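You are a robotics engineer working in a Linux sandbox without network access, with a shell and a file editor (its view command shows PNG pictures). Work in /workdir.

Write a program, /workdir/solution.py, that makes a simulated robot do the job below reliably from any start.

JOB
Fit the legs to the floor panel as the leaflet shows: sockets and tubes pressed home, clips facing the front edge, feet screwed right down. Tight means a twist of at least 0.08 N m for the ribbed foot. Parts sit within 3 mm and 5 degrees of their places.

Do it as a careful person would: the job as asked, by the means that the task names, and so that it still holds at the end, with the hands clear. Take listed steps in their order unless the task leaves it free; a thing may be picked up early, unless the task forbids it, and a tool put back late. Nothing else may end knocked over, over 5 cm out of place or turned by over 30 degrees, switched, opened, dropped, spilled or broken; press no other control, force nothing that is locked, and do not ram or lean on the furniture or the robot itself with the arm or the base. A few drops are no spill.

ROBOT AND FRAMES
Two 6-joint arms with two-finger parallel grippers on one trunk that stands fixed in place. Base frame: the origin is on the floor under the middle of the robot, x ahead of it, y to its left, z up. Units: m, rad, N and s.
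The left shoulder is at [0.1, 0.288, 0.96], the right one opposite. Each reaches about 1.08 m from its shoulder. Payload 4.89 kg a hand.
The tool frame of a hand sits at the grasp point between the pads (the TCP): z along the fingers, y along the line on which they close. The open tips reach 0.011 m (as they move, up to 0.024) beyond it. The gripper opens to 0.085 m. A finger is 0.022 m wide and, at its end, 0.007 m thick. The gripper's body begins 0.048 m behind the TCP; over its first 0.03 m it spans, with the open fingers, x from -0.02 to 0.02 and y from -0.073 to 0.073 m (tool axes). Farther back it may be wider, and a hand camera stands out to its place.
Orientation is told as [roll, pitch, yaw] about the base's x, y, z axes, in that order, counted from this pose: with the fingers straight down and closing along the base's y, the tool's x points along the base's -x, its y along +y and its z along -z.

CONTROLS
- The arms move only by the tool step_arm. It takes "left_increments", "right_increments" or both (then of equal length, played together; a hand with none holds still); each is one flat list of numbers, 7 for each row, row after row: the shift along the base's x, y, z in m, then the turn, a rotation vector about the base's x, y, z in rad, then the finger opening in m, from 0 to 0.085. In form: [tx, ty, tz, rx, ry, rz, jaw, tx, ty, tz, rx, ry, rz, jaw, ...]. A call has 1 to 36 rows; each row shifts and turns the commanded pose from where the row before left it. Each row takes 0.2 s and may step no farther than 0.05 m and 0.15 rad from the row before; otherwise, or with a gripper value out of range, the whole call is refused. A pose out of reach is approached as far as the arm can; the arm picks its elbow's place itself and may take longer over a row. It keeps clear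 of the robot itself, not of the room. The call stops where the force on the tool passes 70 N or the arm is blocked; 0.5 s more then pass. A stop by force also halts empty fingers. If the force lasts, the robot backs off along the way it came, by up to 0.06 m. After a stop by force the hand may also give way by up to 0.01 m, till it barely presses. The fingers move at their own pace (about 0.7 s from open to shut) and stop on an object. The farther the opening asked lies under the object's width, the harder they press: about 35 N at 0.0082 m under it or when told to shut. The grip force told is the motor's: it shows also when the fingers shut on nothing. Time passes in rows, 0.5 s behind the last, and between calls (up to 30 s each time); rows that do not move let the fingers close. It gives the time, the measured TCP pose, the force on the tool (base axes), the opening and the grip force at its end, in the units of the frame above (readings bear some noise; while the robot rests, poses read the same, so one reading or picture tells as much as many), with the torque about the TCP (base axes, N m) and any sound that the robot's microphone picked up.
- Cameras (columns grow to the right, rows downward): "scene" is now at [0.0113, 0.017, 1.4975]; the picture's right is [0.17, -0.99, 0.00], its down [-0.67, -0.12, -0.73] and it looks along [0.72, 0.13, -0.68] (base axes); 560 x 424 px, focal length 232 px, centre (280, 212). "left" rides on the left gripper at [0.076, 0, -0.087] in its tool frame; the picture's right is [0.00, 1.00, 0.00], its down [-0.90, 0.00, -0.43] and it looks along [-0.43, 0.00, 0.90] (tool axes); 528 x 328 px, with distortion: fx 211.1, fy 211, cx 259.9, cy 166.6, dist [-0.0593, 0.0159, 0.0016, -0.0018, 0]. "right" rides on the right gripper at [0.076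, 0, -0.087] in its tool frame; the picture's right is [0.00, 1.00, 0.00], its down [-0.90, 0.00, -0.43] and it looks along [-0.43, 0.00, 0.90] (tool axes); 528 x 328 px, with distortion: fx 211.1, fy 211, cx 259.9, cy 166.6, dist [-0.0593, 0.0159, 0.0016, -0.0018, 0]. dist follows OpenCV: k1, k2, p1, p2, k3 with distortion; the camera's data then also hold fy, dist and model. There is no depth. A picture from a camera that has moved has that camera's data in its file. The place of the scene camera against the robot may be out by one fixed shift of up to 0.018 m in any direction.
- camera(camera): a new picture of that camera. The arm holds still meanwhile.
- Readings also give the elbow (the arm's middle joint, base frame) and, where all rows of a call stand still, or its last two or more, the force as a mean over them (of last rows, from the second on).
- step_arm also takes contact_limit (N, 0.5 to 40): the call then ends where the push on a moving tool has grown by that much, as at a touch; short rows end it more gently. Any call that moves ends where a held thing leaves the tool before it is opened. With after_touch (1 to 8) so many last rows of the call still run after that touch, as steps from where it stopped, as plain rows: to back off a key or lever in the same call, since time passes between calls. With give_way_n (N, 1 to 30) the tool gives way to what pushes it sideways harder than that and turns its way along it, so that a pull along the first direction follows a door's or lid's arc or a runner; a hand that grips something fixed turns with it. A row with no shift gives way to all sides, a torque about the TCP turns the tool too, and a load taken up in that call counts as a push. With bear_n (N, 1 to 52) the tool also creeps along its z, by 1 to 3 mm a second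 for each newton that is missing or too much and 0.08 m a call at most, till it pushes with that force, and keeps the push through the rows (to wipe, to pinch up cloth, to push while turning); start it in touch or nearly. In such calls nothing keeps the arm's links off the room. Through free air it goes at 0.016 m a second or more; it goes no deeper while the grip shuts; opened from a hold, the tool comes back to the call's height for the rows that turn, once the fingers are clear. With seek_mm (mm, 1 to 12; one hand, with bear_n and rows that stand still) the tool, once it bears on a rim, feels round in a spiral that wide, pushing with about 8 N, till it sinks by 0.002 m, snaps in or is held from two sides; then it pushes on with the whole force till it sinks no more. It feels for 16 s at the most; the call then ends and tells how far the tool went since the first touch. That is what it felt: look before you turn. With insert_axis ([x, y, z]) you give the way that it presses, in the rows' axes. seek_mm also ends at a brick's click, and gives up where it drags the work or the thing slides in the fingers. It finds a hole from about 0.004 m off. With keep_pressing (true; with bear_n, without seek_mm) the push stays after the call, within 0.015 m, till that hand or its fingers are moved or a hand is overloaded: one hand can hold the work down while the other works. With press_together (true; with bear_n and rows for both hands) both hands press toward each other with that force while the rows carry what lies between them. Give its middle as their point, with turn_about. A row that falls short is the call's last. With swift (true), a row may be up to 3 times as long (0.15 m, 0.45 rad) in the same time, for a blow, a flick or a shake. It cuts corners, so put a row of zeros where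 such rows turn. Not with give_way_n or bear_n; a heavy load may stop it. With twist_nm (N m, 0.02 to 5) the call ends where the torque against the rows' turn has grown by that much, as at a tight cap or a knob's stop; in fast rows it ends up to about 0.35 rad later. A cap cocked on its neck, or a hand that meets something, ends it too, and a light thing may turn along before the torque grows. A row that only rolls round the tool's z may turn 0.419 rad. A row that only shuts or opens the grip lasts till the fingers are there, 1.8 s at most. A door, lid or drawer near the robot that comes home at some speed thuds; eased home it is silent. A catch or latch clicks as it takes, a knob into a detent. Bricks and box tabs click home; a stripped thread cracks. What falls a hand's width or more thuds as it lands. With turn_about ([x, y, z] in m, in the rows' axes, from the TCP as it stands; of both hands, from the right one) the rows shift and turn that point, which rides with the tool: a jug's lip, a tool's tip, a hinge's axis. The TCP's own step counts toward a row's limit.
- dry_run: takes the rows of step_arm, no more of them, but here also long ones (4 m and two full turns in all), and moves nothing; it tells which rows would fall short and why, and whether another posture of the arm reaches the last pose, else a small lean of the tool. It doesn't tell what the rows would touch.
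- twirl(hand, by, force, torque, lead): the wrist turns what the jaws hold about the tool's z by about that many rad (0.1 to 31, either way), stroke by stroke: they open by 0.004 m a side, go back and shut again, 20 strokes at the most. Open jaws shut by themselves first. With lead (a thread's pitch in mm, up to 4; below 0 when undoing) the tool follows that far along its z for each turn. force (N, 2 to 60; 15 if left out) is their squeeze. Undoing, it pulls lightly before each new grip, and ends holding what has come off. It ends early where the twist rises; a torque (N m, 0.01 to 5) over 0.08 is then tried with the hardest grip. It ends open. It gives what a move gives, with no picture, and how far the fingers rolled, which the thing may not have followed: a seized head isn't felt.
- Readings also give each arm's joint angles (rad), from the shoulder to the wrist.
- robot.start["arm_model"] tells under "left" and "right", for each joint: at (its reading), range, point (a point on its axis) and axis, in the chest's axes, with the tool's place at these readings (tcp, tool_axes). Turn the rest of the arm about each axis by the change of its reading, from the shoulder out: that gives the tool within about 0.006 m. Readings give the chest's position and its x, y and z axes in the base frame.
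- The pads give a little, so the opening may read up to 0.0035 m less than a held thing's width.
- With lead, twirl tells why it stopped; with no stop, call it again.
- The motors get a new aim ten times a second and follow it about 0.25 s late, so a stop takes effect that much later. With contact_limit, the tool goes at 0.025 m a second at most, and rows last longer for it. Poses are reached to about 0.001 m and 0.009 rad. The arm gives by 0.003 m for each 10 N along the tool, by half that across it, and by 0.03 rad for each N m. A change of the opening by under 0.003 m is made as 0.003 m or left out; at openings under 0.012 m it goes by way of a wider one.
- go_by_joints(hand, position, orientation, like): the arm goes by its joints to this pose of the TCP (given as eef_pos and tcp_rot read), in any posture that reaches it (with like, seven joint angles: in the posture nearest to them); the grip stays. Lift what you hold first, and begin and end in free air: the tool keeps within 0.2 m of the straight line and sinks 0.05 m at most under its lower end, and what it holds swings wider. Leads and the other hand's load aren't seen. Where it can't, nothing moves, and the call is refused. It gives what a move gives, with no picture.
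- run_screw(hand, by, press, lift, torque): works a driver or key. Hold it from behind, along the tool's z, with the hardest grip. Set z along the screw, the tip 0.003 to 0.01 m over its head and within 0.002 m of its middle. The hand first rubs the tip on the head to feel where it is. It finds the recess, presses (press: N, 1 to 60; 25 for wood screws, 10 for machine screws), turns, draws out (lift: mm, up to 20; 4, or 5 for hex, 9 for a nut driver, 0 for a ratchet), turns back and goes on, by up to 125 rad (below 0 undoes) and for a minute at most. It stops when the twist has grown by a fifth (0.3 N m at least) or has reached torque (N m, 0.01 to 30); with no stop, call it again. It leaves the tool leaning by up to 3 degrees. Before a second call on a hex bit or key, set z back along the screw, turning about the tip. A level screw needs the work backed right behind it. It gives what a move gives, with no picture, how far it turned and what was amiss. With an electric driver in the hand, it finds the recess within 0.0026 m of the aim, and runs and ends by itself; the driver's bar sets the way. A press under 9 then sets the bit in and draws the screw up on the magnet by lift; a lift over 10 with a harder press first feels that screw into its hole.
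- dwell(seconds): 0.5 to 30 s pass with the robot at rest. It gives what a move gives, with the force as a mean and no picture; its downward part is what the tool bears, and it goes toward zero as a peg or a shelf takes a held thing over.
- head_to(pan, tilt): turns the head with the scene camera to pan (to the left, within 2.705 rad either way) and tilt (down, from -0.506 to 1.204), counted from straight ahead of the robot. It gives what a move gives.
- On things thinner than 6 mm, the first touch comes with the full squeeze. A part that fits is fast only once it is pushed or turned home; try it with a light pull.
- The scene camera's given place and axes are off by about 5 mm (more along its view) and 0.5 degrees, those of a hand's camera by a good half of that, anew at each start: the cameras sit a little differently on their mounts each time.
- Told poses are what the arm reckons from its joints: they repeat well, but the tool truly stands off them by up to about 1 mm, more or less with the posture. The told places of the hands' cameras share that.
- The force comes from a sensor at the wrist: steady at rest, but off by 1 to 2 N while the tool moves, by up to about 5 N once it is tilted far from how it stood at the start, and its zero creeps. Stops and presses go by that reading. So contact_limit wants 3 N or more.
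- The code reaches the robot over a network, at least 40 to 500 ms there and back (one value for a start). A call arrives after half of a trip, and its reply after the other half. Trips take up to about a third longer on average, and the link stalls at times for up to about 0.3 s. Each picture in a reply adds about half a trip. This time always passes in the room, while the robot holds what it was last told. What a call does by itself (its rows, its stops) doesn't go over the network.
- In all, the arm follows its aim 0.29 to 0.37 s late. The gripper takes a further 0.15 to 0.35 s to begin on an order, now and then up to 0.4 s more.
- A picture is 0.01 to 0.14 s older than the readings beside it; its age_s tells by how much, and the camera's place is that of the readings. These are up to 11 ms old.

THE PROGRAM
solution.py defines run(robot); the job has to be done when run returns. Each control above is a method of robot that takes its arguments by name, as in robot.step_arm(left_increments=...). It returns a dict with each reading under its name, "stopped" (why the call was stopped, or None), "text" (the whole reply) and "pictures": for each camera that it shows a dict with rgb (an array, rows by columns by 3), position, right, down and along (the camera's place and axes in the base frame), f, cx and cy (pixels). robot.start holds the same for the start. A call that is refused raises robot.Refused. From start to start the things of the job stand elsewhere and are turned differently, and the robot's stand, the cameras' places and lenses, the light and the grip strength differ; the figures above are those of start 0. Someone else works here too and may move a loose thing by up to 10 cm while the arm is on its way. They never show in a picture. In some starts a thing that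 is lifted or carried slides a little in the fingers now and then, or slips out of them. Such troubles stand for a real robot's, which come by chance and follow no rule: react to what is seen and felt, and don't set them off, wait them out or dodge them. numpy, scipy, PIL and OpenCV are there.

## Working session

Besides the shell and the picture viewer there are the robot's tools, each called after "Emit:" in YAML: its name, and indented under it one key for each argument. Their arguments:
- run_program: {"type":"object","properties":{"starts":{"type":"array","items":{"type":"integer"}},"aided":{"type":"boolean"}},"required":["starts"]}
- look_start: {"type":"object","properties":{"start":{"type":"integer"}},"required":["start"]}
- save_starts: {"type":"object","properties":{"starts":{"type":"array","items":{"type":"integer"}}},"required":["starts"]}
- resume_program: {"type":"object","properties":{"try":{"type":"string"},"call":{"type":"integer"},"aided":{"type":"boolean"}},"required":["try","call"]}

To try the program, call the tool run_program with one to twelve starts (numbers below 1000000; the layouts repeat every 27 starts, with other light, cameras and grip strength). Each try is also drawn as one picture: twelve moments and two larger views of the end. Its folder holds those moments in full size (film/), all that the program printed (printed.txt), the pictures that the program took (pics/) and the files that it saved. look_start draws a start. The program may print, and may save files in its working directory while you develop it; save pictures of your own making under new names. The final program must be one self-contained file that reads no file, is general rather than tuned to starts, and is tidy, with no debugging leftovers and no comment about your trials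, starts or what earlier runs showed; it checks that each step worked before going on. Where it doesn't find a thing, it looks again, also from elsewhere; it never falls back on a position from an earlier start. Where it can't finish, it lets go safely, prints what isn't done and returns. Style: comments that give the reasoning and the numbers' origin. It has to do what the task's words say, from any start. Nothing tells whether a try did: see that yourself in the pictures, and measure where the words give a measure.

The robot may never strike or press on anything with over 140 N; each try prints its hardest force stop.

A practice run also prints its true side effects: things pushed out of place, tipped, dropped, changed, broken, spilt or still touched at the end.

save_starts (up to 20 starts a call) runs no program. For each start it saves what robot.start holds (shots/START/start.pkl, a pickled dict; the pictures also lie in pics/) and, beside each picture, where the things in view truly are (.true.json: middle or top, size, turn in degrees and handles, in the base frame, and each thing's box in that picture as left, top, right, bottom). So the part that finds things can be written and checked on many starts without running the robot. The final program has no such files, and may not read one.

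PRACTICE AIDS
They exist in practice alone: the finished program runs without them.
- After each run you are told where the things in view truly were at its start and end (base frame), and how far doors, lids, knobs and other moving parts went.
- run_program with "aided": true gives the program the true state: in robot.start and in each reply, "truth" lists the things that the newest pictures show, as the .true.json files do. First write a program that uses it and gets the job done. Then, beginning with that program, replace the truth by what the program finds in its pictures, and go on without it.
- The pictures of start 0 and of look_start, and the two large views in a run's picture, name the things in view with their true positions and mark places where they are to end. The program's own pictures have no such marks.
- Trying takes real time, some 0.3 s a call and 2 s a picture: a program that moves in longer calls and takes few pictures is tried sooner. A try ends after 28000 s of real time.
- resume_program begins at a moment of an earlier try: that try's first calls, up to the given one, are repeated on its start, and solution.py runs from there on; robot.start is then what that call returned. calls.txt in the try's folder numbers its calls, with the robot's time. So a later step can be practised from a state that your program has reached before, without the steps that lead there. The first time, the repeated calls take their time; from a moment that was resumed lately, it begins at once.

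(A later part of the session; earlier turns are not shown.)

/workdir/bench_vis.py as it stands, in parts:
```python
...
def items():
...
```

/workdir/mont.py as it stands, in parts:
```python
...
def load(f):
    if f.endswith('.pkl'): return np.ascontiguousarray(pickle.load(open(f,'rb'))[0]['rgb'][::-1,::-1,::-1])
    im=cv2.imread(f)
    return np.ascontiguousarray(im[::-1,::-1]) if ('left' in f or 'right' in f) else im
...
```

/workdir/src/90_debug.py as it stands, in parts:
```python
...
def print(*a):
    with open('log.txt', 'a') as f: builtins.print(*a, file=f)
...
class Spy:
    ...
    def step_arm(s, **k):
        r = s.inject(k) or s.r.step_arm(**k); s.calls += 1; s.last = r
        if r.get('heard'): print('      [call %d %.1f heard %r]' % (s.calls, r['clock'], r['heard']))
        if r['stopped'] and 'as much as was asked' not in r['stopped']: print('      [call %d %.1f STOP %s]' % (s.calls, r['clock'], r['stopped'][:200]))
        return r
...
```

Emit:
run_program:
  starts: [222,223,224,225,226,227,228,229,230,231]
  aided: false

```text
start 222: the program ran to its end; ended at 2014 s after 749 calls; force stops 0; side effects: none; picture: runs/056_start222/film.png
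truly, at the start (base frame, m): plinth clip middle [0.902, 0.553, 0.766], turned -103.0 degrees; plinth clip middle [0.913, -0.208, 0.766], turned -90.0 degrees; leg socket middle [0.727, 0.432, 0.771], turned -90.0 degrees; leg tube middle [0.915, 0.41, 0.804], turned -90.0 degrees; ribbed foot middle [0.82, 0.432, 0.778], turned -90.0 degrees; leg socket middle [0.727, 0.527, 0.771], turned -90.0 degrees; leg tube middle [0.915, 0.475, 0.804], turned -90.0 degrees; ribbed foot middle [0.82, 0.527, 0.778], turned -90.0 degrees; leg socket middle [0.727, -0.092, 0.771], turned -90.0 degrees; leg tube middle [0.915, -0.07, 0.804], turned -90.0 degrees; ribbed foot middle [0.82, -0.092, 0.778], turned -90.0 degrees; leg socket middle [0.727, -0.187, 0.771], turned -90.0 degrees; leg tube middle [0.915, -0.135, 0.804], turned -90.0 degrees; ribbed foot middle [0.82, -0.187, 0.778], turned -90.0 degrees
truly, at the end (base frame, m): plinth clip middle [0.744, 0.305, 0.81], turned -91.0 degrees; plinth clip middle [0.744, 0.036, 0.81], turned -91.0 degrees; leg socket middle [0.89, 0.305, 0.778], turned -100.0 degrees; leg tube middle [0.89, 0.305, 0.827], turned -128.0 degrees; ribbed foot middle [0.89, 0.305, 0.881], turned -99.0 degrees; leg socket middle [0.75, 0.305, 0.778], turned -105.0 degrees; leg tube middle [0.75, 0.305, 0.827], turned -103.0 degrees; ribbed foot middle [0.75, 0.305, 0.881], turned -107.0 degrees; leg socket middle [0.89, 0.035, 0.778], turned -77.0 degrees; leg tube middle [0.89, 0.035, 0.827], turned -76.0 degrees; ribbed foot middle [0.89, 0.035, 0.881], turned -25.0 degrees; leg socket middle [0.75, 0.035, 0.778], turned -77.0 degrees; leg tube middle [0.75, 0.035, 0.827], turned -121.0 degrees; ribbed foot middle [0.75, 0.035, 0.881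], turned -121.0 degrees
truly, parts that move: laser bracket slides from 0 (shut) to 160 (open) mm: -0 at the start, -0 to -0 on the way, -0 at the end
Trouble: the clip is no longer where it was
All four legs are fitted.

start 223: the program ran to its end; ended at 2242 s after 874 calls; force stops 0; side effects: none; picture: runs/056_start223/film.png
truly, at the start (base frame, m): plinth clip middle [0.913, 0.548, 0.766], turned -90.0 degrees; plinth clip middle [0.935, -0.225, 0.766], turned -146.0 degrees; leg socket middle [0.727, 0.432, 0.771], turned -90.0 degrees; leg tube middle [0.896, 0.38, 0.768], turned -83.0 degrees; ribbed foot middle [0.82, 0.432, 0.778], turned -90.0 degrees; leg socket middle [0.727, 0.527, 0.771], turned -90.0 degrees; leg tube middle [0.915, 0.475, 0.804], turned -90.0 degrees; ribbed foot middle [0.82, 0.527, 0.778], turned -90.0 degrees; leg socket middle [0.727, -0.092, 0.771], turned -90.0 degrees; leg tube middle [0.915, -0.07, 0.804], turned -90.0 degrees; ribbed foot middle [0.82, -0.092, 0.778], turned -90.0 degrees; leg socket middle [0.727, -0.187, 0.771], turned -90.0 degrees; leg tube middle [0.915, -0.135, 0.804], turned -90.0 degrees; ribbed foot middle [0.82, -0.187, 0.778], turned -90.0 degrees; unit floor panel middle [0.82, 0.17, 0.761], turned -90.0 degrees; leg kit board middle [0.815, 0.17, 0.758], turned -90.0 degrees
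truly, at the end (base frame, m): plinth clip middle [0.744, 0.304, 0.81], turned -89.0 degrees; plinth clip middle [0.745, 0.035, 0.81], turned -88.0 degrees; leg socket middle [0.891, 0.305, 0.778], turned -99.0 degrees; leg tube middle [0.891, 0.035, 0.827], turned -157.0 degrees; ribbed foot middle [0.89, 0.305, 0.881], turned 128.0 degrees; leg socket middle [0.751, 0.305, 0.778], turned -108.0 degrees; leg tube middle [0.89, 0.305, 0.827], turned 126.0 degrees; ribbed foot middle [0.751, 0.305, 0.881], turned -110.0 degrees; leg socket middle [0.891, 0.035, 0.778], turned -84.0 degrees; leg tube middle [0.751, 0.035, 0.827], turned 88.0 degrees; ribbed foot middle [0.891, 0.035, 0.881], turned -87.0 degrees; leg socket middle [0.751, 0.035, 0.778], turned -81.0 degrees; leg tube middle [0.751, 0.305, 0.827], turned -73.0 degrees; ribbed foot middle [0.751, 0.035, 0.881], turned 121.0 degrees
truly, parts that move: laser bracket slides from 0 (shut) to 160 (open) mm: -0 at the start, -0 to -0 on the way, -0 at the end
Trouble: the clip slipped out of the fingers
All four legs are fitted.

start 224: the program ran to its end; ended at 1916 s after 749 calls; force stops 0; side effects: none; picture: runs/056_start224/film.png
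truly, at the start (base frame, m): plinth clip middle [0.913, 0.548, 0.766], turned -90.0 degrees; plinth clip middle [0.919, -0.193, 0.766], turned -87.0 degrees; leg socket middle [0.727, 0.432, 0.771], turned -90.0 degrees; leg tube middle [0.915, 0.41, 0.804], turned -90.0 degrees; ribbed foot middle [0.82, 0.432, 0.778], turned -90.0 degrees; leg socket middle [0.727, 0.527, 0.771], turned -90.0 degrees; leg tube middle [0.915, 0.475, 0.804], turned -90.0 degrees; ribbed foot middle [0.82, 0.527, 0.778], turned -90.0 degrees; leg socket middle [0.727, -0.092, 0.771], turned -90.0 degrees; leg tube middle [0.915, -0.07, 0.804], turned -90.0 degrees; ribbed foot middle [0.82, -0.092, 0.778], turned -90.0 degrees; leg socket middle [0.727, -0.187, 0.771], turned -90.0 degrees; leg tube middle [0.915, -0.135, 0.804], turned -90.0 degrees; ribbed foot middle [0.82, -0.187, 0.778], turned -90.0 degrees; unit floor panel middle [0.82, 0.17, 0.761], turned -90.0 degrees; leg kit board middle [0.815, 0.17, 0.758], turned -90.0 degrees
truly, at the end (base frame, m): plinth clip middle [0.743, 0.306, 0.81], turned -91.0 degrees; plinth clip middle [0.743, 0.036, 0.81], turned -91.0 degrees; leg socket middle [0.89, 0.305, 0.778], turned -99.0 degrees; leg tube middle [0.89, 0.305, 0.827], turned -130.0 degrees; ribbed foot middle [0.89, 0.305, 0.881], turned -101.0 degrees; leg socket middle [0.75, 0.305, 0.778], turned -108.0 degrees; leg tube middle [0.75, 0.306, 0.827], turned -106.0 degrees; ribbed foot middle [0.75, 0.306, 0.881], turned -109.0 degrees; leg socket middle [0.889, 0.035, 0.778], turned -77.0 degrees; leg tube middle [0.889, 0.035, 0.827], turned 85.0 degrees; ribbed foot middle [0.889, 0.035, 0.881], turned 128.0 degrees; leg socket middle [0.749, 0.035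, 0.778], turned -76.0 degrees; leg tube middle [0.749, 0.035, 0.827], turned -75.0 degrees; ribbed foot middle [0.749, 0.035, 0.881], turned -74.0 degrees
Trouble: the clip slipped out of the fingers
All four legs are fitted.

start 225: the program ran to its end; ended at 1676 s after 591 calls; force stops 0; side effects: none; picture: runs/056_start225/film.png
truly, at the start (base frame, m): plinth clip middle [0.913, 0.598, 0.766], turned -90.0 degrees; plinth clip middle [0.913, -0.158, 0.766], turned -90.0 degrees; leg socket middle [0.727, 0.482, 0.771], turned -90.0 degrees; leg tube middle [0.915, 0.46, 0.804], turned -90.0 degrees; ribbed foot middle [0.82, 0.482, 0.778], turned -90.0 degrees; leg socket middle [0.727, 0.577, 0.771], turned -90.0 degrees; leg tube middle [0.915, 0.525, 0.804], turned -90.0 degrees; ribbed foot middle [0.82, 0.577, 0.778], turned -90.0 degrees; leg socket middle [0.727, -0.042, 0.771], turned -90.0 degrees; leg tube middle [0.915, -0.02, 0.804], turned -90.0 degrees; ribbed foot middle [0.82, -0.042, 0.778], turned -90.0 degrees; leg socket middle [0.727, -0.137, 0.771], turned -90.0 degrees; leg tube middle [0.915, -0.085, 0.804], turned -90.0 degrees; ribbed foot middle [0.82, -0.137, 0.778], turned -90.0 degrees
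truly, at the end (base frame, m): plinth clip middle [0.744, 0.355, 0.81], turned -92.0 degrees; plinth clip middle [0.743, 0.085, 0.81], turned -90.0 degrees; leg socket middle [0.891, 0.354, 0.778], turned -100.0 degrees; leg tube middle [0.899, 0.251, 0.785], turned 95.0 degrees; ribbed foot middle [0.969, 0.258, 0.785], turned 95.0 degrees; leg socket middle [0.751, 0.355, 0.778], turned -109.0 degrees; leg tube middle [0.751, 0.354, 0.827], turned -102.0 degrees; ribbed foot middle [0.82, 0.577, 0.778], turned -90.0 degrees; leg socket middle [0.889, 0.084, 0.778], turned -78.0 degrees; leg tube middle [0.889, 0.084, 0.827], turned -161.0 degrees; ribbed foot middle [0.889, 0.084, 0.881], turned -165.0 degrees; leg socket middle [0.749, 0.085, 0.778], turned -78.0 degrees; leg tube middle [0.749, 0.085, 0.827], turned -75.0 degrees; ribbed foot middle [0.82, -0.137, 0.778], turned -90.0 degrees
Trouble: the fingertips found no foot on the rear left leg
Trouble: the rear left leg does not look as it should
Stopped, as the rear left leg does not look as it should. Not done: the rear left leg's foot; the front right leg's foot; the front left leg's foot; the last check of the clips.

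start 226: the program ran to its end; ended at 1614 s after 674 calls; force stops 0; side effects: none; picture: runs/056_start226/film.png
truly, at the start (base frame, m): plinth clip middle [0.913, 0.548, 0.766], turned -90.0 degrees; plinth clip middle [0.913, -0.208, 0.766], turned -90.0 degrees; leg socket middle [0.727, 0.432, 0.771], turned -90.0 degrees; leg tube middle [0.915, 0.41, 0.804], turned -90.0 degrees; ribbed foot middle [0.82, 0.432, 0.778], turned -90.0 degrees; leg socket middle [0.727, 0.527, 0.771], turned -90.0 degrees; leg tube middle [0.915, 0.475, 0.804], turned -90.0 degrees; ribbed foot middle [0.82, 0.527, 0.778], turned -90.0 degrees; leg socket middle [0.727, -0.092, 0.771], turned -90.0 degrees; leg tube middle [0.915, -0.07, 0.804], turned -90.0 degrees; ribbed foot middle [0.82, -0.092, 0.778], turned -90.0 degrees; leg socket middle [0.727, -0.187, 0.771], turned -90.0 degrees; leg tube middle [0.915, -0.135, 0.804], turned -90.0 degrees; ribbed foot middle [0.82, -0.187, 0.778], turned -90.0 degrees; unit floor panel middle [0.82, 0.17, 0.761], turned -90.0 degrees; leg kit board middle [0.815, 0.17, 0.758], turned -90.0 degrees
truly, at the end (base frame, m): plinth clip middle [0.743, 0.305, 0.81], turned -92.0 degrees; plinth clip middle [0.743, 0.035, 0.81], turned -88.0 degrees; leg socket middle [0.89, 0.305, 0.778], turned -99.0 degrees; leg tube middle [0.89, 0.305, 0.827], turned -131.0 degrees; ribbed foot middle [0.89, 0.305, 0.881], turned -103.0 degrees; leg socket middle [0.75, 0.305, 0.778], turned -107.0 degrees; leg tube middle [0.75, 0.305, 0.827], turned -103.0 degrees; ribbed foot middle [0.75, 0.305, 0.881], turned -108.0 degrees; leg socket middle [0.89, 0.035, 0.778], turned -77.0 degrees; leg tube middle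 [0.89, 0.035, 0.827], turned -128.0 degrees; ribbed foot middle [0.89, 0.035, 0.881], turned -87.0 degrees; leg socket middle [0.75, 0.035, 0.778], turned -76.0 degrees; leg tube middle [0.75, 0.036, 0.827], turned -77.0 degrees; ribbed foot middle [0.75, 0.036, 0.881], turned -78.0 degrees
All four legs are fitted.

start 227: the program ran to its end; ended at 1427 s after 550 calls; force stops 0; side effects: none; picture: runs/056_start227/film.png
truly, at the start (base frame, m): plinth clip middle [0.913, 0.548, 0.766], turned -90.0 degrees; plinth clip middle [0.913, -0.208, 0.766], turned -90.0 degrees; leg socket middle [0.727, 0.432, 0.771], turned -90.0 degrees; leg tube middle [0.915, 0.41, 0.804], turned -90.0 degrees; ribbed foot middle [0.82, 0.432, 0.778], turned -90.0 degrees; leg socket middle [0.727, 0.527, 0.771], turned -90.0 degrees; leg tube middle [0.915, 0.475, 0.804], turned -90.0 degrees; ribbed foot middle [0.82, 0.527, 0.778], turned -90.0 degrees; leg socket middle [0.727, -0.092, 0.771], turned -90.0 degrees; leg tube middle [0.915, -0.07, 0.804], turned -90.0 degrees; ribbed foot middle [0.82, -0.092, 0.778], turned -90.0 degrees; leg socket middle [0.727, -0.187, 0.771], turned -90.0 degrees; leg tube middle [0.915, -0.135, 0.804], turned -90.0 degrees; ribbed foot middle [0.82, -0.187, 0.778], turned -90.0 degrees; unit floor panel middle [0.82, 0.17, 0.761], turned -90.0 degrees; leg kit board middle [0.815, 0.17, 0.758], turned -90.0 degrees
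truly, at the end (base frame, m): plinth clip middle [0.743, 0.305, 0.81], turned -88.0 degrees; plinth clip middle [0.743, 0.035, 0.81], turned -91.0 degrees; leg socket middle [0.89, 0.305, 0.778], turned -99.0 degrees; leg tube middle [0.89, 0.306, 0.827], turned -130.0 degrees; ribbed foot middle [0.89, 0.306, 0.881], turned -101.0 degrees; leg socket middle [0.75, 0.305, 0.778], turned -108.0 degrees; leg tube middle [0.75, 0.306, 0.827], turned -108.0 degrees; ribbed foot middle [0.75, 0.306, 0.881], turned -112.0 degrees; leg socket middle [0.89, 0.035, 0.778], turned -77.0 degrees; leg tube middle [0.89, 0.036, 0.827], turned -117.0 degrees; ribbed foot middle [0.89, 0.036, 0.881], turned -84.0 degrees; leg socket middle [0.75, 0.035, 0.778], turned -76.0 degrees; leg tube middle [0.75, 0.035, 0.827], turned -79.0 degrees; ribbed foot middle [0.75, 0.035, 0.881], turned -78.0 degrees
All four legs are fitted.

start 228: the program ran to its end; ended at 2147 s after 793 calls; force stops 0; side effects: none; picture: runs/056_start228/film.png
truly, at the start (base frame, m): plinth clip middle [0.913, 0.548, 0.766], turned -90.0 degrees; plinth clip middle [0.927, -0.194, 0.766], turned -90.0 degrees; leg socket middle [0.727, 0.432, 0.771], turned -90.0 degrees; leg tube middle [0.915, 0.41, 0.804], turned -90.0 degrees; ribbed foot middle [0.82, 0.432, 0.778], turned -90.0 degrees; leg socket middle [0.727, 0.527, 0.771], turned -90.0 degrees; leg tube middle [0.915, 0.475, 0.804], turned -90.0 degrees; ribbed foot middle [0.82, 0.527, 0.778], turned -90.0 degrees; leg socket middle [0.727, -0.092, 0.771], turned -90.0 degrees; leg tube middle [0.915, -0.07, 0.804], turned -90.0 degrees; ribbed foot middle [0.82, -0.092, 0.778], turned -90.0 degrees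; leg socket middle [0.727, -0.187, 0.771], turned -90.0 degrees; leg tube middle [0.915, -0.135, 0.804], turned -90.0 degrees; ribbed foot middle [0.82, -0.187, 0.778], turned -90.0 degrees; unit floor panel middle [0.82, 0.17, 0.761], turned -90.0 degrees; leg kit board middle [0.815, 0.17, 0.758], turned -90.0 degrees
truly, at the end (base frame, m): plinth clip middle [0.744, 0.306, 0.81], turned -91.0 degrees; plinth clip middle [0.744, 0.035, 0.81], turned -89.0 degrees; leg socket middle [0.89, 0.306, 0.778], turned -100.0 degrees; leg tube middle [0.89, 0.306, 0.827], turned 153.0 degrees; ribbed foot middle [0.89, 0.306, 0.881], turned -179.0 degrees; leg socket middle [0.75, 0.306, 0.778], turned -108.0 degrees; leg tube middle [0.75, 0.306, 0.827], turned -16.0 degrees; ribbed foot middle [0.75, 0.306, 0.881], turned -19.0 degrees; leg socket middle [0.89, 0.036, 0.778], turned -77.0 degrees; leg tube middle [0.89, 0.036, 0.827], turned -126.0 degrees; ribbed foot middle [0.89, 0.036, 0.881], turned -94.0 degrees; leg socket middle [0.75, 0.036, 0.778], turned -77.0 degrees; leg tube middle [0.75, 0.036, 0.827], turned -98.0 degrees; ribbed foot middle [0.75, 0.036, 0.881], turned -99.0 degrees
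Trouble: the clip slipped out of the fingers
Trouble: the front right clip is not to be seen in its place
Trouble: the front right clip is not to be seen in its place
Trouble: the front right clip does not turn to the front
All four legs are fitted.

start 229: the program ran to its end; ended at 1778 s after 660 calls; force stops 0; side effects: none; picture: runs/056_start229/film.png
truly, at the start (base frame, m): plinth clip middle [0.926, 0.565, 0.766], turned -19.0 degrees; plinth clip middle [0.913, -0.208, 0.766], turned -90.0 degrees; leg socket middle [0.727, 0.432, 0.771], turned -90.0 degrees; leg tube middle [0.915, 0.41, 0.804], turned -90.0 degrees; ribbed foot middle [0.82, 0.432, 0.778], turned -90.0 degrees; leg socket middle [0.727, 0.527, 0.771], turned -90.0 degrees; leg tube middle [0.915, 0.475, 0.804], turned -90.0 degrees; ribbed foot middle [0.82, 0.527, 0.778], turned -90.0 degrees; leg socket middle [0.727, -0.092, 0.771], turned -90.0 degrees; leg tube middle [0.915, -0.07, 0.804], turned -90.0 degrees; ribbed foot middle [0.82, -0.092, 0.778], turned -90.0 degrees; leg socket middle [0.727, -0.187, 0.771], turned -90.0 degrees; leg tube middle [0.915, -0.135, 0.804], turned -90.0 degrees; ribbed foot middle [0.82, -0.187, 0.778], turned -90.0 degrees
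truly, at the end (base frame, m): plinth clip middle [0.743, 0.304, 0.81], turned -89.0 degrees; plinth clip middle [0.743, 0.034, 0.81], turned -89.0 degrees; leg socket middle [0.89, 0.305, 0.778], turned -100.0 degrees; leg tube middle [0.89, 0.305, 0.827], turned -132.0 degrees; ribbed foot middle [0.89, 0.305, 0.881], turned -101.0 degrees; leg socket middle [0.75, 0.305, 0.778], turned -108.0 degrees; leg tube middle [0.75, 0.305, 0.827], turned -103.0 degrees; ribbed foot middle [0.75, 0.305, 0.881], turned -107.0 degrees; leg socket middle [0.889, 0.035, 0.778], turned -78.0 degrees; leg tube middle [0.889, 0.035, 0.827], turned -129.0 degrees; ribbed foot middle [0.889, 0.035, 0.881], turned -86.0 degrees; leg socket middle [0.749, 0.035, 0.778], turned -76.0 degrees; leg tube middle [0.749, 0.034, 0.827], turned -77.0 degrees; ribbed foot middle [0.749, 0.034, 0.881], turned -78.0 degrees
All four legs are fitted.

start 230: the program ran to its end; ended at 1539 s after 615 calls; force stops 0; side effects: none; picture: runs/056_start230/film.png
truly, at the start (base frame, m): plinth clip middle [0.93, 0.57, 0.766], turned 10.0 degrees; plinth clip middle [0.923, -0.231, 0.766], turned -130.0 degrees; leg socket middle [0.727, 0.432, 0.771], turned -90.0 degrees; leg tube middle [0.915, 0.41, 0.804], turned -90.0 degrees; ribbed foot middle [0.82, 0.432, 0.778], turned -90.0 degrees; leg socket middle [0.727, 0.527, 0.771], turned -90.0 degrees; leg tube middle [0.915, 0.475, 0.804], turned -90.0 degrees; ribbed foot middle [0.82, 0.527, 0.778], turned -90.0 degrees; leg socket middle [0.727, -0.092, 0.771], turned -90.0 degrees; leg tube middle [0.915, -0.07, 0.804], turned -90.0 degrees; ribbed foot middle [0.82, -0.092, 0.778], turned -90.0 degrees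; leg socket middle [0.727, -0.187, 0.771], turned -90.0 degrees; leg tube middle [0.915, -0.135, 0.804], turned -90.0 degrees; ribbed foot middle [0.82, -0.187, 0.778], turned -90.0 degrees; unit floor panel middle [0.82, 0.17, 0.761], turned -90.0 degrees; leg kit board middle [0.815, 0.17, 0.758], turned -90.0 degrees
truly, at the end (base frame, m): plinth clip middle [0.743, 0.305, 0.81], turned -92.0 degrees; plinth clip middle [0.743, 0.035, 0.81], turned -91.0 degrees; leg socket middle [0.89, 0.305, 0.778], turned -100.0 degrees; leg tube middle [0.89, 0.305, 0.827], turned -128.0 degrees; ribbed foot middle [0.89, 0.305, 0.881], turned -99.0 degrees; leg socket middle [0.75, 0.305, 0.778], turned -108.0 degrees; leg tube middle [0.749, 0.305, 0.827], turned -108.0 degrees; ribbed foot middle [0.749, 0.305, 0.881], turned -104.0 degrees; leg socket middle [0.89, 0.035, 0.778], turned -98.0 degrees; leg tube middle [0.89, 0.035, 0.827], turned -125.0 degrees; ribbed foot middle [0.89, 0.035, 0.881], turned -82.0 degrees; leg socket middle [0.75, 0.035, 0.778], turned -77.0 degrees; leg tube middle [0.75, 0.035, 0.827], turned -80.0 degrees; ribbed foot middle [0.75, 0.035, 0.881], turned -79.0 degrees
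truly, parts that move: laser bracket slides from 0 (shut) to 160 (open) mm: -0 at the start, -0 to -0 on the way, -0 at the end; laser pole crank turns from 0 (shut) to 2880 (open) degrees: -0 at the start, -0 to -0 on the way, -0 at the end
Trouble: the socket slipped out of the fingers
Trouble: the tube slipped out of the fingers
Trouble: the clip slipped out of the fingers
All four legs are fitted.

start 231: the program ran to its end; ended at 1384 s after 553 calls; force stops 0; side effects: none; picture: runs/056_start231/film.png
truly, at the start (base frame, m): plinth clip middle [0.913, 0.598, 0.766], turned -90.0 degrees; plinth clip middle [0.913, -0.158, 0.766], turned -90.0 degrees; leg socket middle [0.727, 0.482, 0.771], turned -90.0 degrees; leg tube middle [0.915, 0.46, 0.804], turned -90.0 degrees; ribbed foot middle [0.82, 0.482, 0.778], turned -90.0 degrees; leg socket middle [0.727, 0.577, 0.771], turned -90.0 degrees; leg tube middle [0.915, 0.525, 0.804], turned -90.0 degrees; ribbed foot middle [0.82, 0.577, 0.778], turned -90.0 degrees; leg socket middle [0.727, -0.042, 0.771], turned -90.0 degrees; leg tube middle [0.915, -0.02, 0.804], turned -90.0 degrees; ribbed foot middle [0.82, -0.042, 0.778], turned -90.0 degrees; leg socket middle [0.727, -0.137, 0.771], turned -90.0 degrees; leg tube middle [0.915, -0.085, 0.804], turned -90.0 degrees; ribbed foot middle [0.82, -0.137, 0.778], turned -90.0 degrees
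truly, at the end (base frame, m): plinth clip middle [0.743, 0.356, 0.81], turned -91.0 degrees; plinth clip middle [0.743, 0.086, 0.81], turned -92.0 degrees; leg socket middle [0.89, 0.356, 0.778], turned -100.0 degrees; leg tube middle [0.89, 0.356, 0.827], turned -121.0 degrees; ribbed foot middle [0.89, 0.356, 0.881], turned -103.0 degrees; leg socket middle [0.75, 0.356, 0.778], turned -108.0 degrees; leg tube middle [0.749, 0.357, 0.827], turned -108.0 degrees; ribbed foot middle [0.749, 0.357, 0.881], turned -113.0 degrees; leg socket middle [0.89, 0.086, 0.778], turned -77.0 degrees; leg tube middle [0.89, 0.086, 0.827], turned -77.0 degrees; ribbed foot middle [0.89, 0.086, 0.881], turned -82.0 degrees; leg socket middle [0.75, 0.086, 0.778], turned -77.0 degrees; leg tube middle [0.75, 0.086, 0.827], turned 71.0 degrees; ribbed foot middle [0.75, 0.086, 0.881], turned 72.0 degrees
All four legs are fitted.
```

```bash
cd /workdir && ls runs/056_start225/pics | grep png | tail -45 | tr '\n' ' ' && echo && sed -n 400,591p runs/056_start225/calls.txt | tr '\n' ';' && cat mont.py && cat src/exp_resume.py && cat mk.sh && cat src/90_debug.py
```

```text
211_left.png 233_right.png 239_right.png 262_left.png 271_left.png 297_right.png 303_right.png 312_left.png 314_left.png 321_left.png 330_left.png 332_left.png 334_left.png 340_left.png 350_left.png 426_left.png 490_left.png 514_left.png 551_left.png 557_left.png 566_left.png 587_left.png 589_left.png 591_left.png 594_right.png 596_right.png 598_right.png 602_left.png 604_left.png 606_left.png 609_right.png 611_right.png 613_right.png 619_left.png 621_left.png 623_left.png 626_right.png 629_right.png 631_right.png 635_left.png 637_left.png 639_left.png 642_right.png 644_right.png 646_right.png 
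400 919.0 s step_arm;401 920.0 s step_arm;402 921.0 s step_arm;403 922.0 s step_arm;404 923.0 s step_arm;405 924.0 s step_arm;406 925.1 s step_arm;407 926.1 s step_arm;408 927.1 s step_arm;409 928.2 s step_arm;410 929.2 s step_arm;411 930.2 s step_arm;412 931.6 s step_arm;413 932.9 s step_arm;414 939.5 s step_arm;415 940.6 s step_arm;416 942.2 s step_arm;417 943.7 s step_arm;418 944.9 s step_arm;419 946.1 s step_arm;420 947.3 s step_arm;421 952.5 s step_arm;422 960.6 s step_arm;423 963.4 s step_arm;424 971.5 s step_arm;425 974.3 s step_arm;426 982.3 s step_arm;427 985.1 s step_arm;428 993.1 s step_arm;429 996.0 s step_arm;430 1004.0 s step_arm;431 1006.8 s step_arm;432 1014.8 s step_arm;433 1017.6 s step_arm;434 1025.9 s step_arm;435 1028.7 s step_arm;436 1030.3 s step_arm;437 1034.0 s step_arm;438 1035.2 s step_arm;439 1035.4 s camera;440 1037.2 s step_arm;441 1038.8 s step_arm;442 1041.0 s step_arm;443 1042.5 s step_arm;444 1043.7 s step_arm;445 1047.4 s step_arm;446 1048.4 s step_arm;447 1050.0 s step_arm;448 1051.5 s step_arm;449 1052.8 s step_arm;450 1054.0 s step_arm;451 1055.2 s step_arm;452 1060.4 s step_arm;453 1068.5 s step_arm;454 1071.4 s step_arm;455 1079.4 s step_arm;456 1082.3 s step_arm;457 1090.3 s step_arm;458 1093.2 s step_arm;459 1094.8 s step_arm;460 1098.5 s step_arm;461 1099.7 s step_arm;462 1099.9 s camera;463 1101.7 s step_arm;464 1103.3 s step_arm;465 1105.0 s step_arm;466 1106.6 s step_arm;467 1108.2 s step_arm;468 1109.8 s step_arm;469 1111.5 s step_arm;470 1113.1 s step_arm;471 1115.4 s step_arm;472 1116.4 s step_arm;473 1117.5 s step_arm;474 1118.5 s step_arm;475 1119.5 s step_arm;476 1120.5 s step_arm;477 1121.6 s step_arm;478 1122.6 s step_arm;479 1123.6 s step_arm;480 1124.6 s step_arm;481 1125.7 s step_arm;482 1127.1 s step_arm;483 1128.3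 s step_arm;484 1135.1 s step_arm;485 1142.0 s step_arm;486 1143.6 s step_arm;487 1145.2 s step_arm;488 1147.3 s step_arm;489 1148.9 s step_arm;490 1150.5 s step_arm;491 1152.2 s step_arm;492 1153.8 s step_arm;493 1155.4 s step_arm;494 1157.0 s step_arm;495 1158.5 s step_arm;496 1165.1 s step_arm;497 1169.7 s step_arm;498 1169.9 s camera;499 1171.1 s step_arm;500 1173.5 s step_arm;501 1176.0 s step_arm;502 1177.4 s step_arm;503 1181.7 s step_arm;504 1181.9 s camera;505 1183.9 s step_arm;506 1185.5 s step_arm;507 1187.0 s step_arm;508 1188.2 s step_arm;509 1189.5 s step_arm;510 1190.8 s step_arm;511 1192.5 s step_arm;512 1193.7 s step_arm;513 1193.9 s camera;514 1195.8 s step_arm;515 1196.9 s step_arm;516 1197.9 s step_arm;517 1199.5 s step_arm;518 1200.7 s step_arm;519 1203.0 s step_arm;520 1204.2 s step_arm;521 1205.2 s step_arm;522 1211.3 s step_arm;523 1212.3 s step_arm;524 1213.3 s step_arm;525 1214.4 s step_arm;526 1215.4 s step_arm;527 1217.0 s step_arm;528 1219.3 s step_arm;529 1220.7 s step_arm;530 1222.3 s step_arm;531 1223.7 s step_arm;532 1229.8 s step_arm;533 1230.0 s camera;534 1233.7 s step_arm;535 1233.9 s camera;536 1237.7 s step_arm;537 1237.8 s camera;538 1241.8 s step_arm;539 1248.0 s step_arm;540 1248.2 s camera;541 1252.2 s step_arm;542 1252.3 s camera;543 1256.1 s step_arm;544 1256.2 s camera;545 1292.6 s step_arm;546 1296.5 s step_arm;547 1296.6 s camera;548 1302.8 s step_arm;549 1303.0 s camera;550 1306.7 s step_arm;551 1306.9 s camera;552 1310.8 s step_arm;553 1314.7 s step_arm;554 1314.8 s camera;555 1321.0 s step_arm;556 1321.2 s camera;557 1324.9 s step_arm;558 1325.1 s camera;559 1356.2 s step_arm;560 1357.3 s step_arm;561 1384.0 s step_arm;562 1396.3 s step_arm;563 1396.5 s camera;564 1401.6 s step_arm;565 1401.8 s camera;566 1414.6 s step_arm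;567 1414.8 s camera;568 1433.4 s step_arm;569 1456.4 s step_arm;570 1456.6 s camera;571 1461.8 s step_arm;572 1462.0 s camera;573 1473.6 s step_arm;574 1473.8 s camera;575 1534.6 s step_arm;576 1547.1 s step_arm;577 1547.3 s camera;578 1559.6 s step_arm;579 1559.8 s camera;580 1566.9 s step_arm;581 1567.1 s camera;582 1578.9 s step_arm;583 1598.1 s step_arm;584 1598.3 s camera;585 1609.9 s step_arm;586 1610.1 s camera;587 1616.5 s step_arm;588 1616.6 s camera;589 1647.8 s step_arm;590 1648.8 s step_arm;591 1675.6 s step_arm;import sys,pickle,numpy as np,cv2
def load(f):
    if f.endswith('.pkl'): return np.ascontiguousarray(pickle.load(open(f,'rb'))[0]['rgb'][::-1,::-1,::-1])
    im=cv2.imread(f)
    return np.ascontiguousarray(im[::-1,::-1]) if ('left' in f or 'right' in f) else im
if __name__=='__main__':
    sc=float(sys.argv[1]); cols=int(sys.argv[2]); ims=[]
    import os
    crop=[int(x) for x in os.environ.get('CROP','0,9999,0,9999').split(',')]
    gam=float(os.environ.get('GAM',1))
    for f in sys.argv[3:]:
        i=cv2.resize(load(f)[crop[2]:crop[3],crop[0]:crop[1]],None,fx=sc,fy=sc,interpolation=cv2.INTER_CUBIC)
        i=(255*(i/255.)**gam).astype(np.uint8)
        cv2.putText(i,f.split('/')[-1][:-4],(4,16),0,.55,(0,255,255),1); ims.append(i)
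    h=max(i.shape[0] for i in ims); w=max(i.shape[1] for i in ims)
    rows=(len(ims)+cols-1)//cols; M=np.zeros((rows*h,cols*w,3),np.uint8)
    for k,i in enumerate(ims): M[k//cols*h:k//cols*h+i.shape[0],k%cols*w:k%cols*w+i.shape[1]]=i
    cv2.imwrite('/tmp/m.png',M)

# test rig: take up the state that was saved beside a picture
def restore(j, f):
    x = pickle.load(open(f, 'rb'))[1]['extra']; KN = {k.name: k for k in KINDS}
    un = lambda p: None if p is None else Part(KN[p[0]], p[1], p[2])
    b = j.bench = Bench(Body(*x['bench']['panel'])); b.loose = [un(p) for p in x['bench']['loose']]; b.boxes = x['bench']['boxes']
    for leg, l in zip(b.legs, x['bench']['legs']):
        leg.offset = l['offset']; leg.done = l['done']; leg.parts = {KN[p[0]]: un(p) for p in l['parts']}; leg.sounds = l['sounds']
    for a in j.arms:
        s = x['arms'][a.side]; a.mount, a.tint, a.jaw, a.jaw_middle, a.load = s['mount'], s['tint'], s['jaw'], s['middle'], un(s['load'])
        if a.load is not None: a.width = a.opening
cd /workdir && cat src/10_parts.py src/20_arm.py src/30_vision.py src/40_bench.py src/50_job.py src/90_debug.py $(for e in "$@"; do echo src/$e.py; done) > solution.py && python3 -c "import solution"


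# ================================================================ practice wrapper
import pickle, time, builtins
np.set_printoptions(suppress=True, linewidth=200)
def print(*a):
    with open('log.txt', 'a') as f: builtins.print(*a, file=f)
def log(arm, text):
    p = arm.pose
    print('   %6.1f %s %s | %s h%.2f l%.1f F%s o%.4f' % (arm.reading['clock'], arm.side[0], text, p.point.round(4), p.heading, p.lean/DEG, arm.force, arm.opening))
def tag(job, t):
    job.arms[0].robot.tag = t
    if time.process_time() > 1100: raise RuntimeError('cpu cap')
NAMES = {'leg socket': SOCKET, 'leg tube': TUBE, 'plinth clip': CLIP, 'ribbed foot': FOOT}
def from_truth(t):
    kind = NAMES[t['name']]; c = np.array(t['centre'], float); h = np.radians(t['yaw']) - np.pi/2
    R = turn(UP*h) if kind is CLIP else np.eye(3)
    if t['tilt'] > 8: R = turn(np.array([0, np.radians(t['tilt']), 0]))
    if kind is CLIP: o = c - R @ [.007, 0, -.004]
    else: o = c + R @ [0, 0, -kind.steps[-1][1]/2]
    if t['tilt'] <= 8 and kind is not CLIP: o[2] = t['foot_top_z'][1]
    p = Part(kind, o, R); p.t = t; return p
def truths(job): return [from_truth(t) for t in job.arms[0].robot.truth or [] if t['name'] in NAMES]
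def versus(T, p):
    c = [t for t in T if t.kind is p.kind]
    if not c: return '?'
    t = min(c, key=lambda t: np.linalg.norm(t.middle - p.middle))
    return 'err %s tilt %.1f/%s%s' % (((p.middle - t.middle)*1000).round(1), p.tilt/DEG, t.t['tilt'], ' dyaw %.1f' % (wrap(p.heading - t.heading)/DEG) if p.kind is CLIP else '')
def log_part(job, arm, what, p):
    print('      p%03d %s %s %s' % (job.arms[0].robot.n, what, np.round(follow.info, 2), 'NONE' if p is None else '%s %s %s' % (p.kind.name, p.origin.round(4), versus(truths(job), p))))
def log_survey(job):
    b = job.bench; print('panel', b.panel.origin.round(4), round(b.panel.heading/DEG, 2), calibrate.info[:2], [(a.mount*1000).round(1) for a in job.arms])
    print('found', len(b.loose)); log_stock(job)
def log_leg(job, leg): print('   leg', leg.name, (leg.offset*1000).round(1), leg.sounds)
def log_step(job, kind, leg): print(kind.name, leg.name); job.arms[0].robot.step = (kind, leg)
def log_plan(job, p):
    if p.laid is not None or abs(p.take.lean - p.put.lean) > .01 or p.cost > 3:
        f = lambda q: '%s h%.0f l%.0f' % (q.point.round(3), q.heading/DEG, q.lean/DEG)
        print('   PLAN %s cost %.1f jaw %.3f take %s put %s' % (p.arm.side, p.cost, p.jaw, f(p.take), f(p.put)), '' if p.laid is None else 'laid %.0f' % (p.laid.tilt/DEG), 'cpu %.0f' % time.process_time())
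def log_on_leg(job, leg, p, merit): print('      p%03d on leg %s %s %.2f h%.1f yaw %.1f %s' % (job.arms[0].robot.n, leg.name, p.kind.name, merit, 1000*job.bench.height(leg, p.origin), wrap(p.heading + np.pi - job.bench.panel.heading)/DEG, versus(truths(job), p)))
def log_stock(job):
    b = job.bench; T = job.arms[0].robot.seen()
    print('   STOCK p%03d missing' % job.arms[0].robot.n, [k.name for k in KINDS if b.missing(k)], np.round(find_parts.info, 2), 'cpu %.0f' % time.process_time()); find_parts.info.clear()
    for p in b.loose:
        if not p.upright or p.kind is CLIP: print('      loose', p.kind.name, p.middle.round(3), versus(T, p))
    for t in T:
        if t.t['tilt'] > 5: print('      true', t.t['name'], t.t['centre'], 'tilt', t.t['tilt'], 'yaw', t.t['yaw'])
def variant(job, leg, push):
    v = 'BE'[np.random.default_rng(int(job.arms[0].robot.start['pictures']['scene']['rgb'].sum()) + job.bench.legs.index(leg)).integers(2)]
    print('   VARIANT', v)
    return {'B': 3.2, 'E': 2.0}[v]
DROPS = lambda spy: None
class Spy:
    def __init__(s, robot):
        s.r = robot; s.start = robot.start; s.Refused = robot.Refused; s.n = 0; s.calls = 0; s.last = robot.start; s.tag = ''; s.truth = robot.start.get('truth'); s.extra = lambda: None; s.recent = []; s.step = None
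    def seen(s):
        T = []
        for tr in s.recent[-14:][::-1][:14 if s.step is None else 6]:
            for t in tr or []:
                if t['name'] in NAMES and all(t['centre'] != q.t['centre'] for q in T): T.append(from_truth(t))
        return T
    def inject(s, k): return None
    def step_arm(s, **k):
        r = s.inject(k) or s.r.step_arm(**k); s.calls += 1; s.last = r
        if r.get('heard'): print('      [call %d %.1f heard %r]' % (s.calls, r['clock'], r['heard']))
        if r['stopped'] and 'as much as was asked' not in r['stopped']: print('      [call %d %.1f STOP %s]' % (s.calls, r['clock'], r['stopped'][:200]))
        return r
    def camera(s, camera):
        r = s.r.camera(camera=camera); s.calls += 1; s.n += 1; s.truth = r.get('truth'); s.recent.append(s.truth)
        if r.get('heard'): print('      [camera call %d heard %r]' % (s.calls, r['heard']))
        pickle.dump((r['pictures'][camera], dict(truth=s.truth, hand=camera, call=s.calls, extra=s.extra(), L={k: v for k, v in s.last.items() if k not in ('pictures', 'truth', 'arm_model')})), open('p%03d_%s.pkl' % (s.n, s.tag), 'wb'))
        return r
    def __getattr__(s, name):
        def f(**k):
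            s.calls += 1; return getattr(s.r, name)(**k)
        return f
def plain(p): return None if p is None else (p.kind.name, p.origin.copy(), p.axes.copy())
def dump_state(j):
    b = j.bench
    return dict(arms={a.side: dict(load=plain(a.load), mount=a.mount, tint=a.tint, jaw=a.jaw, middle=list(a.jaw_middle)) for a in j.arms},
                bench=b and dict(panel=(b.panel.origin, b.panel.axes), loose=[plain(p) for p in b.loose], boxes=list(b.boxes),
                                 legs=[dict(offset=l.offset.copy(), parts=[plain(p) for p in l.parts.values()], sounds=list(l.sounds), done=l.done) for l in b.legs]))
def make_job(robot):
    spy = Spy(robot); j = Job(spy); spy.extra = lambda: dump_state(j); spy.job = j; return j
def run(robot):
    try: make_job(robot).run()
    except Exception:
        import traceback; print('CRASH', traceback.format_exc()[-900:].replace('\n', ' // '))
    print('cpu', time.process_time())
```

View /workdir/runs/056_start225/film.png

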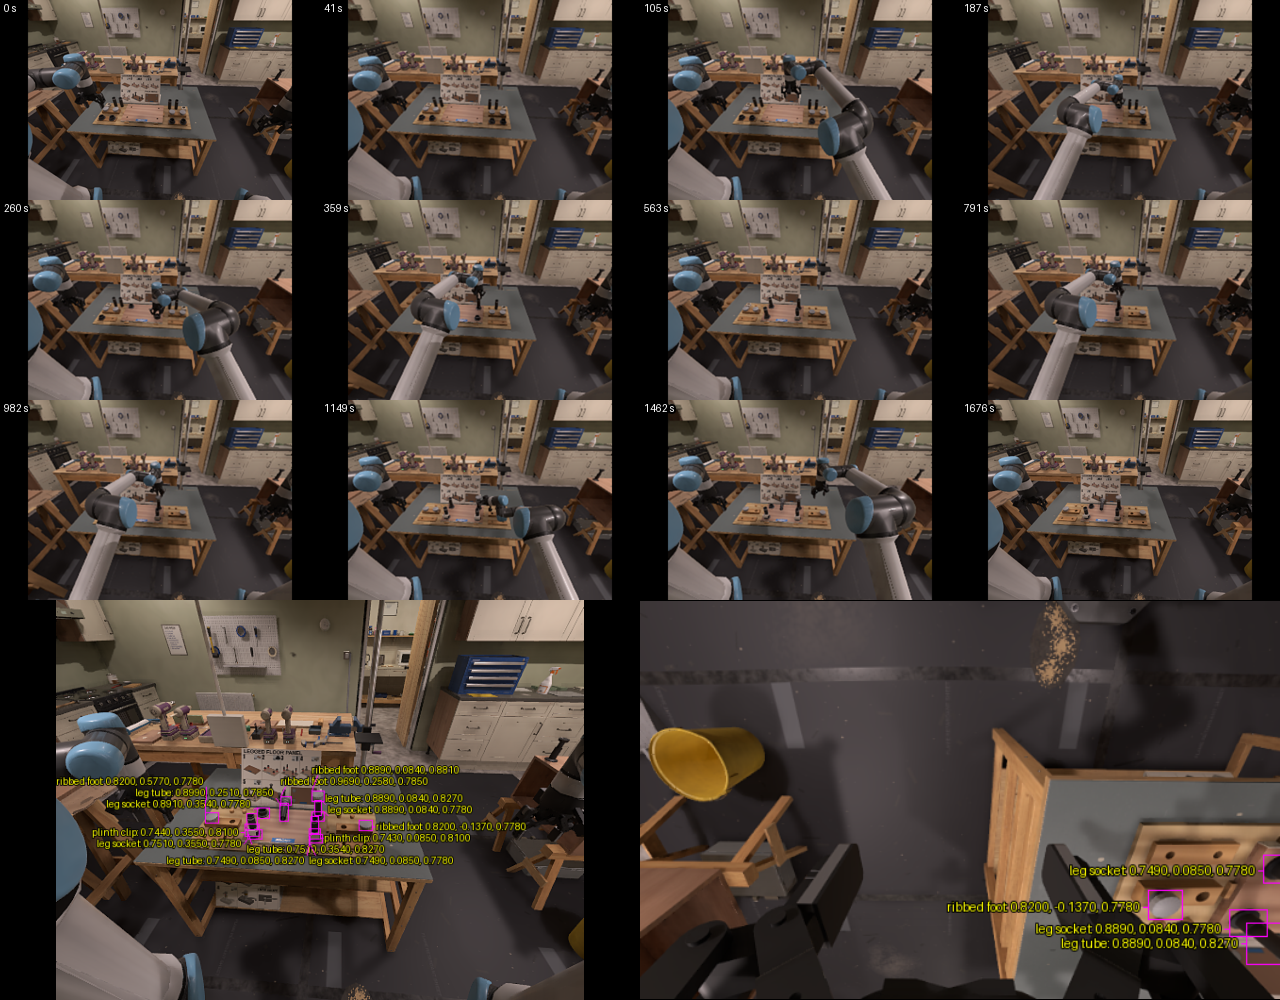

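```bash
cd /workdir && P=runs/056_start225/pics && GAM=0.7 python3 mont.py 1.3 2 $P/551_left.png $P/557_left.png $P/566_left.png $P/591_left.png && for n in 551 557 566; do python3 -c "
import json;d=json.load(open('$P/${n}_left.json'));print({k:v for k,v in d.items() if k in('position','along','right')})"; done; cat src/exp_a.py; ls runs/056_start225/pics | grep -v png | tail -5
```

```text
{'position': [0.7411, 0.4597, 0.9385], 'right': [-0.2487, 0.9686, 0.0017], 'along': [0.4172, 0.1086, -0.9023]}
{'position': [0.8115, 0.3461, 1.0829], 'right': [-0.0896, 0.996, -0.0005], 'along': [0.4296, 0.0382, -0.9022]}
{'position': [0.8139, 0.3475, 1.0805], 'right': [-0.09, 0.996, -0.0004], 'along': [0.4292, 0.0384, -0.9024]}
def run(robot):
    j = make_job(robot); restore(j, '/workdir/runs/049_start9/p093_foot_near.pkl'); arm = j.arms[0]
    print(arm.hand_length, arm.wrist_ahead, arm.wrist_aside)
    take = arm.pose.shifted(-UP * 0.045)
    arm.go(take.shifted(UP * 0.03), within=0.0008); log(arm, 'over')
    t = arm.feel_to(take, limit=6); log(arm, 'touch %s %s %s' % (t, arm.pose.point - take.point, arm.reading['left_moment']))
    print(arm.joints(arm.pose), arm.reading['left_elbow'])
    robot.head_to(pan=0.1, tilt=0.75)
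    cv2.imwrite('scene.png', robot.camera(camera='scene')['pictures']['scene']['rgb'][..., ::-1])
    cv2.imwrite('hand.png', robot.camera(camera='left')['pictures']['left']['rgb'][..., ::-1])
637_left.json
639_left.json
642_right.json
644_right.json
646_right.json
```

View /tmp/m.png

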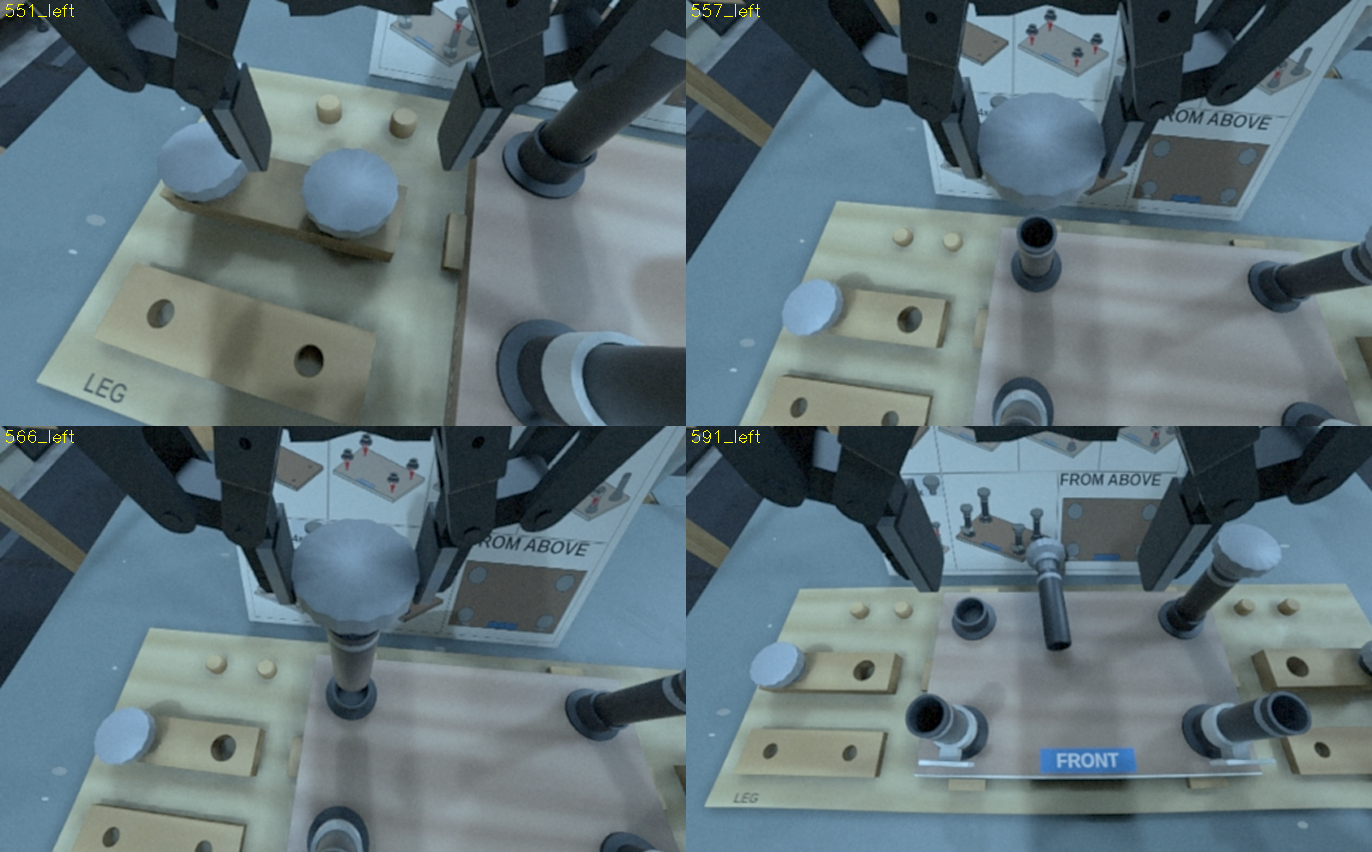

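```bash
cd /workdir && cat > /tmp/probe.py <<'EOF'
import numpy as np
def show(t, r):
    print(t, 'pos', r['left_eef_pos'], 'F', r['left_force'], 'M', r['left_moment'], 'stop', (r['stopped'] or '')[:90], 'heard', r.get('heard'))
def run(robot):
    show('start', robot.start)
    for i in range(3):
        r = robot.step_arm(left_increments=[0,0,-0.008/3,0,0,0,0]*3 if i == 0 else [0,0,0,0,0,0,0]*3, **({'contact_limit': 4.0} if i == 0 else {}))
        show('down' if i == 0 else 'rest', r)
    for i in range(8):
        r = robot.step_arm(left_increments=[0,0,0.0007,0,0,0,0] + [0]*7*3)
        show('up', r)
EOF
cp /tmp/probe.py solution.py; P=runs/056_start228/pics; ls $P | grep png | tr '\n' ' '
```

```text
000_left.png 000_right.png 000_scene.png 005_left.png 008_left.png 010_left.png 013_left.png 016_left.png 019_left.png 021_left.png 024_left.png 028_right.png 031_right.png 033_right.png 036_right.png 039_right.png 041_right.png 044_right.png 049_left.png 056_left.png 071_left.png 079_left.png 096_right.png 103_right.png 121_left.png 129_left.png 145_right.png 151_right.png 175_left.png 181_left.png 208_right.png 214_right.png 240_left.png 248_left.png 270_right.png 282_left.png 284_left.png 286_left.png 290_right.png 292_right.png 294_right.png 297_right.png 312_left.png 321_left.png 328_left.png 339_left.png 344_left.png 347_left.png 349_left.png 352_right.png 354_right.png 356_right.png 359_left.png 365_left.png 367_left.png 369_left.png 372_right.png 374_right.png 376_right.png 380_left.png 382_left.png 389_left.png 396_left.png 398_left.png 405_left.png 452_left.png 497_left.png 513_left.png 520_left.png 569_left.png 583_right.png 591_right.png 652_left.png 673_left.png 679_left.png 749_left.png 772_left.png 784_left.png 792_left.png 800_left.png 808_left.png 819_left.png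 821_left.png 823_left.png 826_right.png 828_right.png 830_right.png 834_left.png 845_left.png 847_left.png 855_left.png 
```

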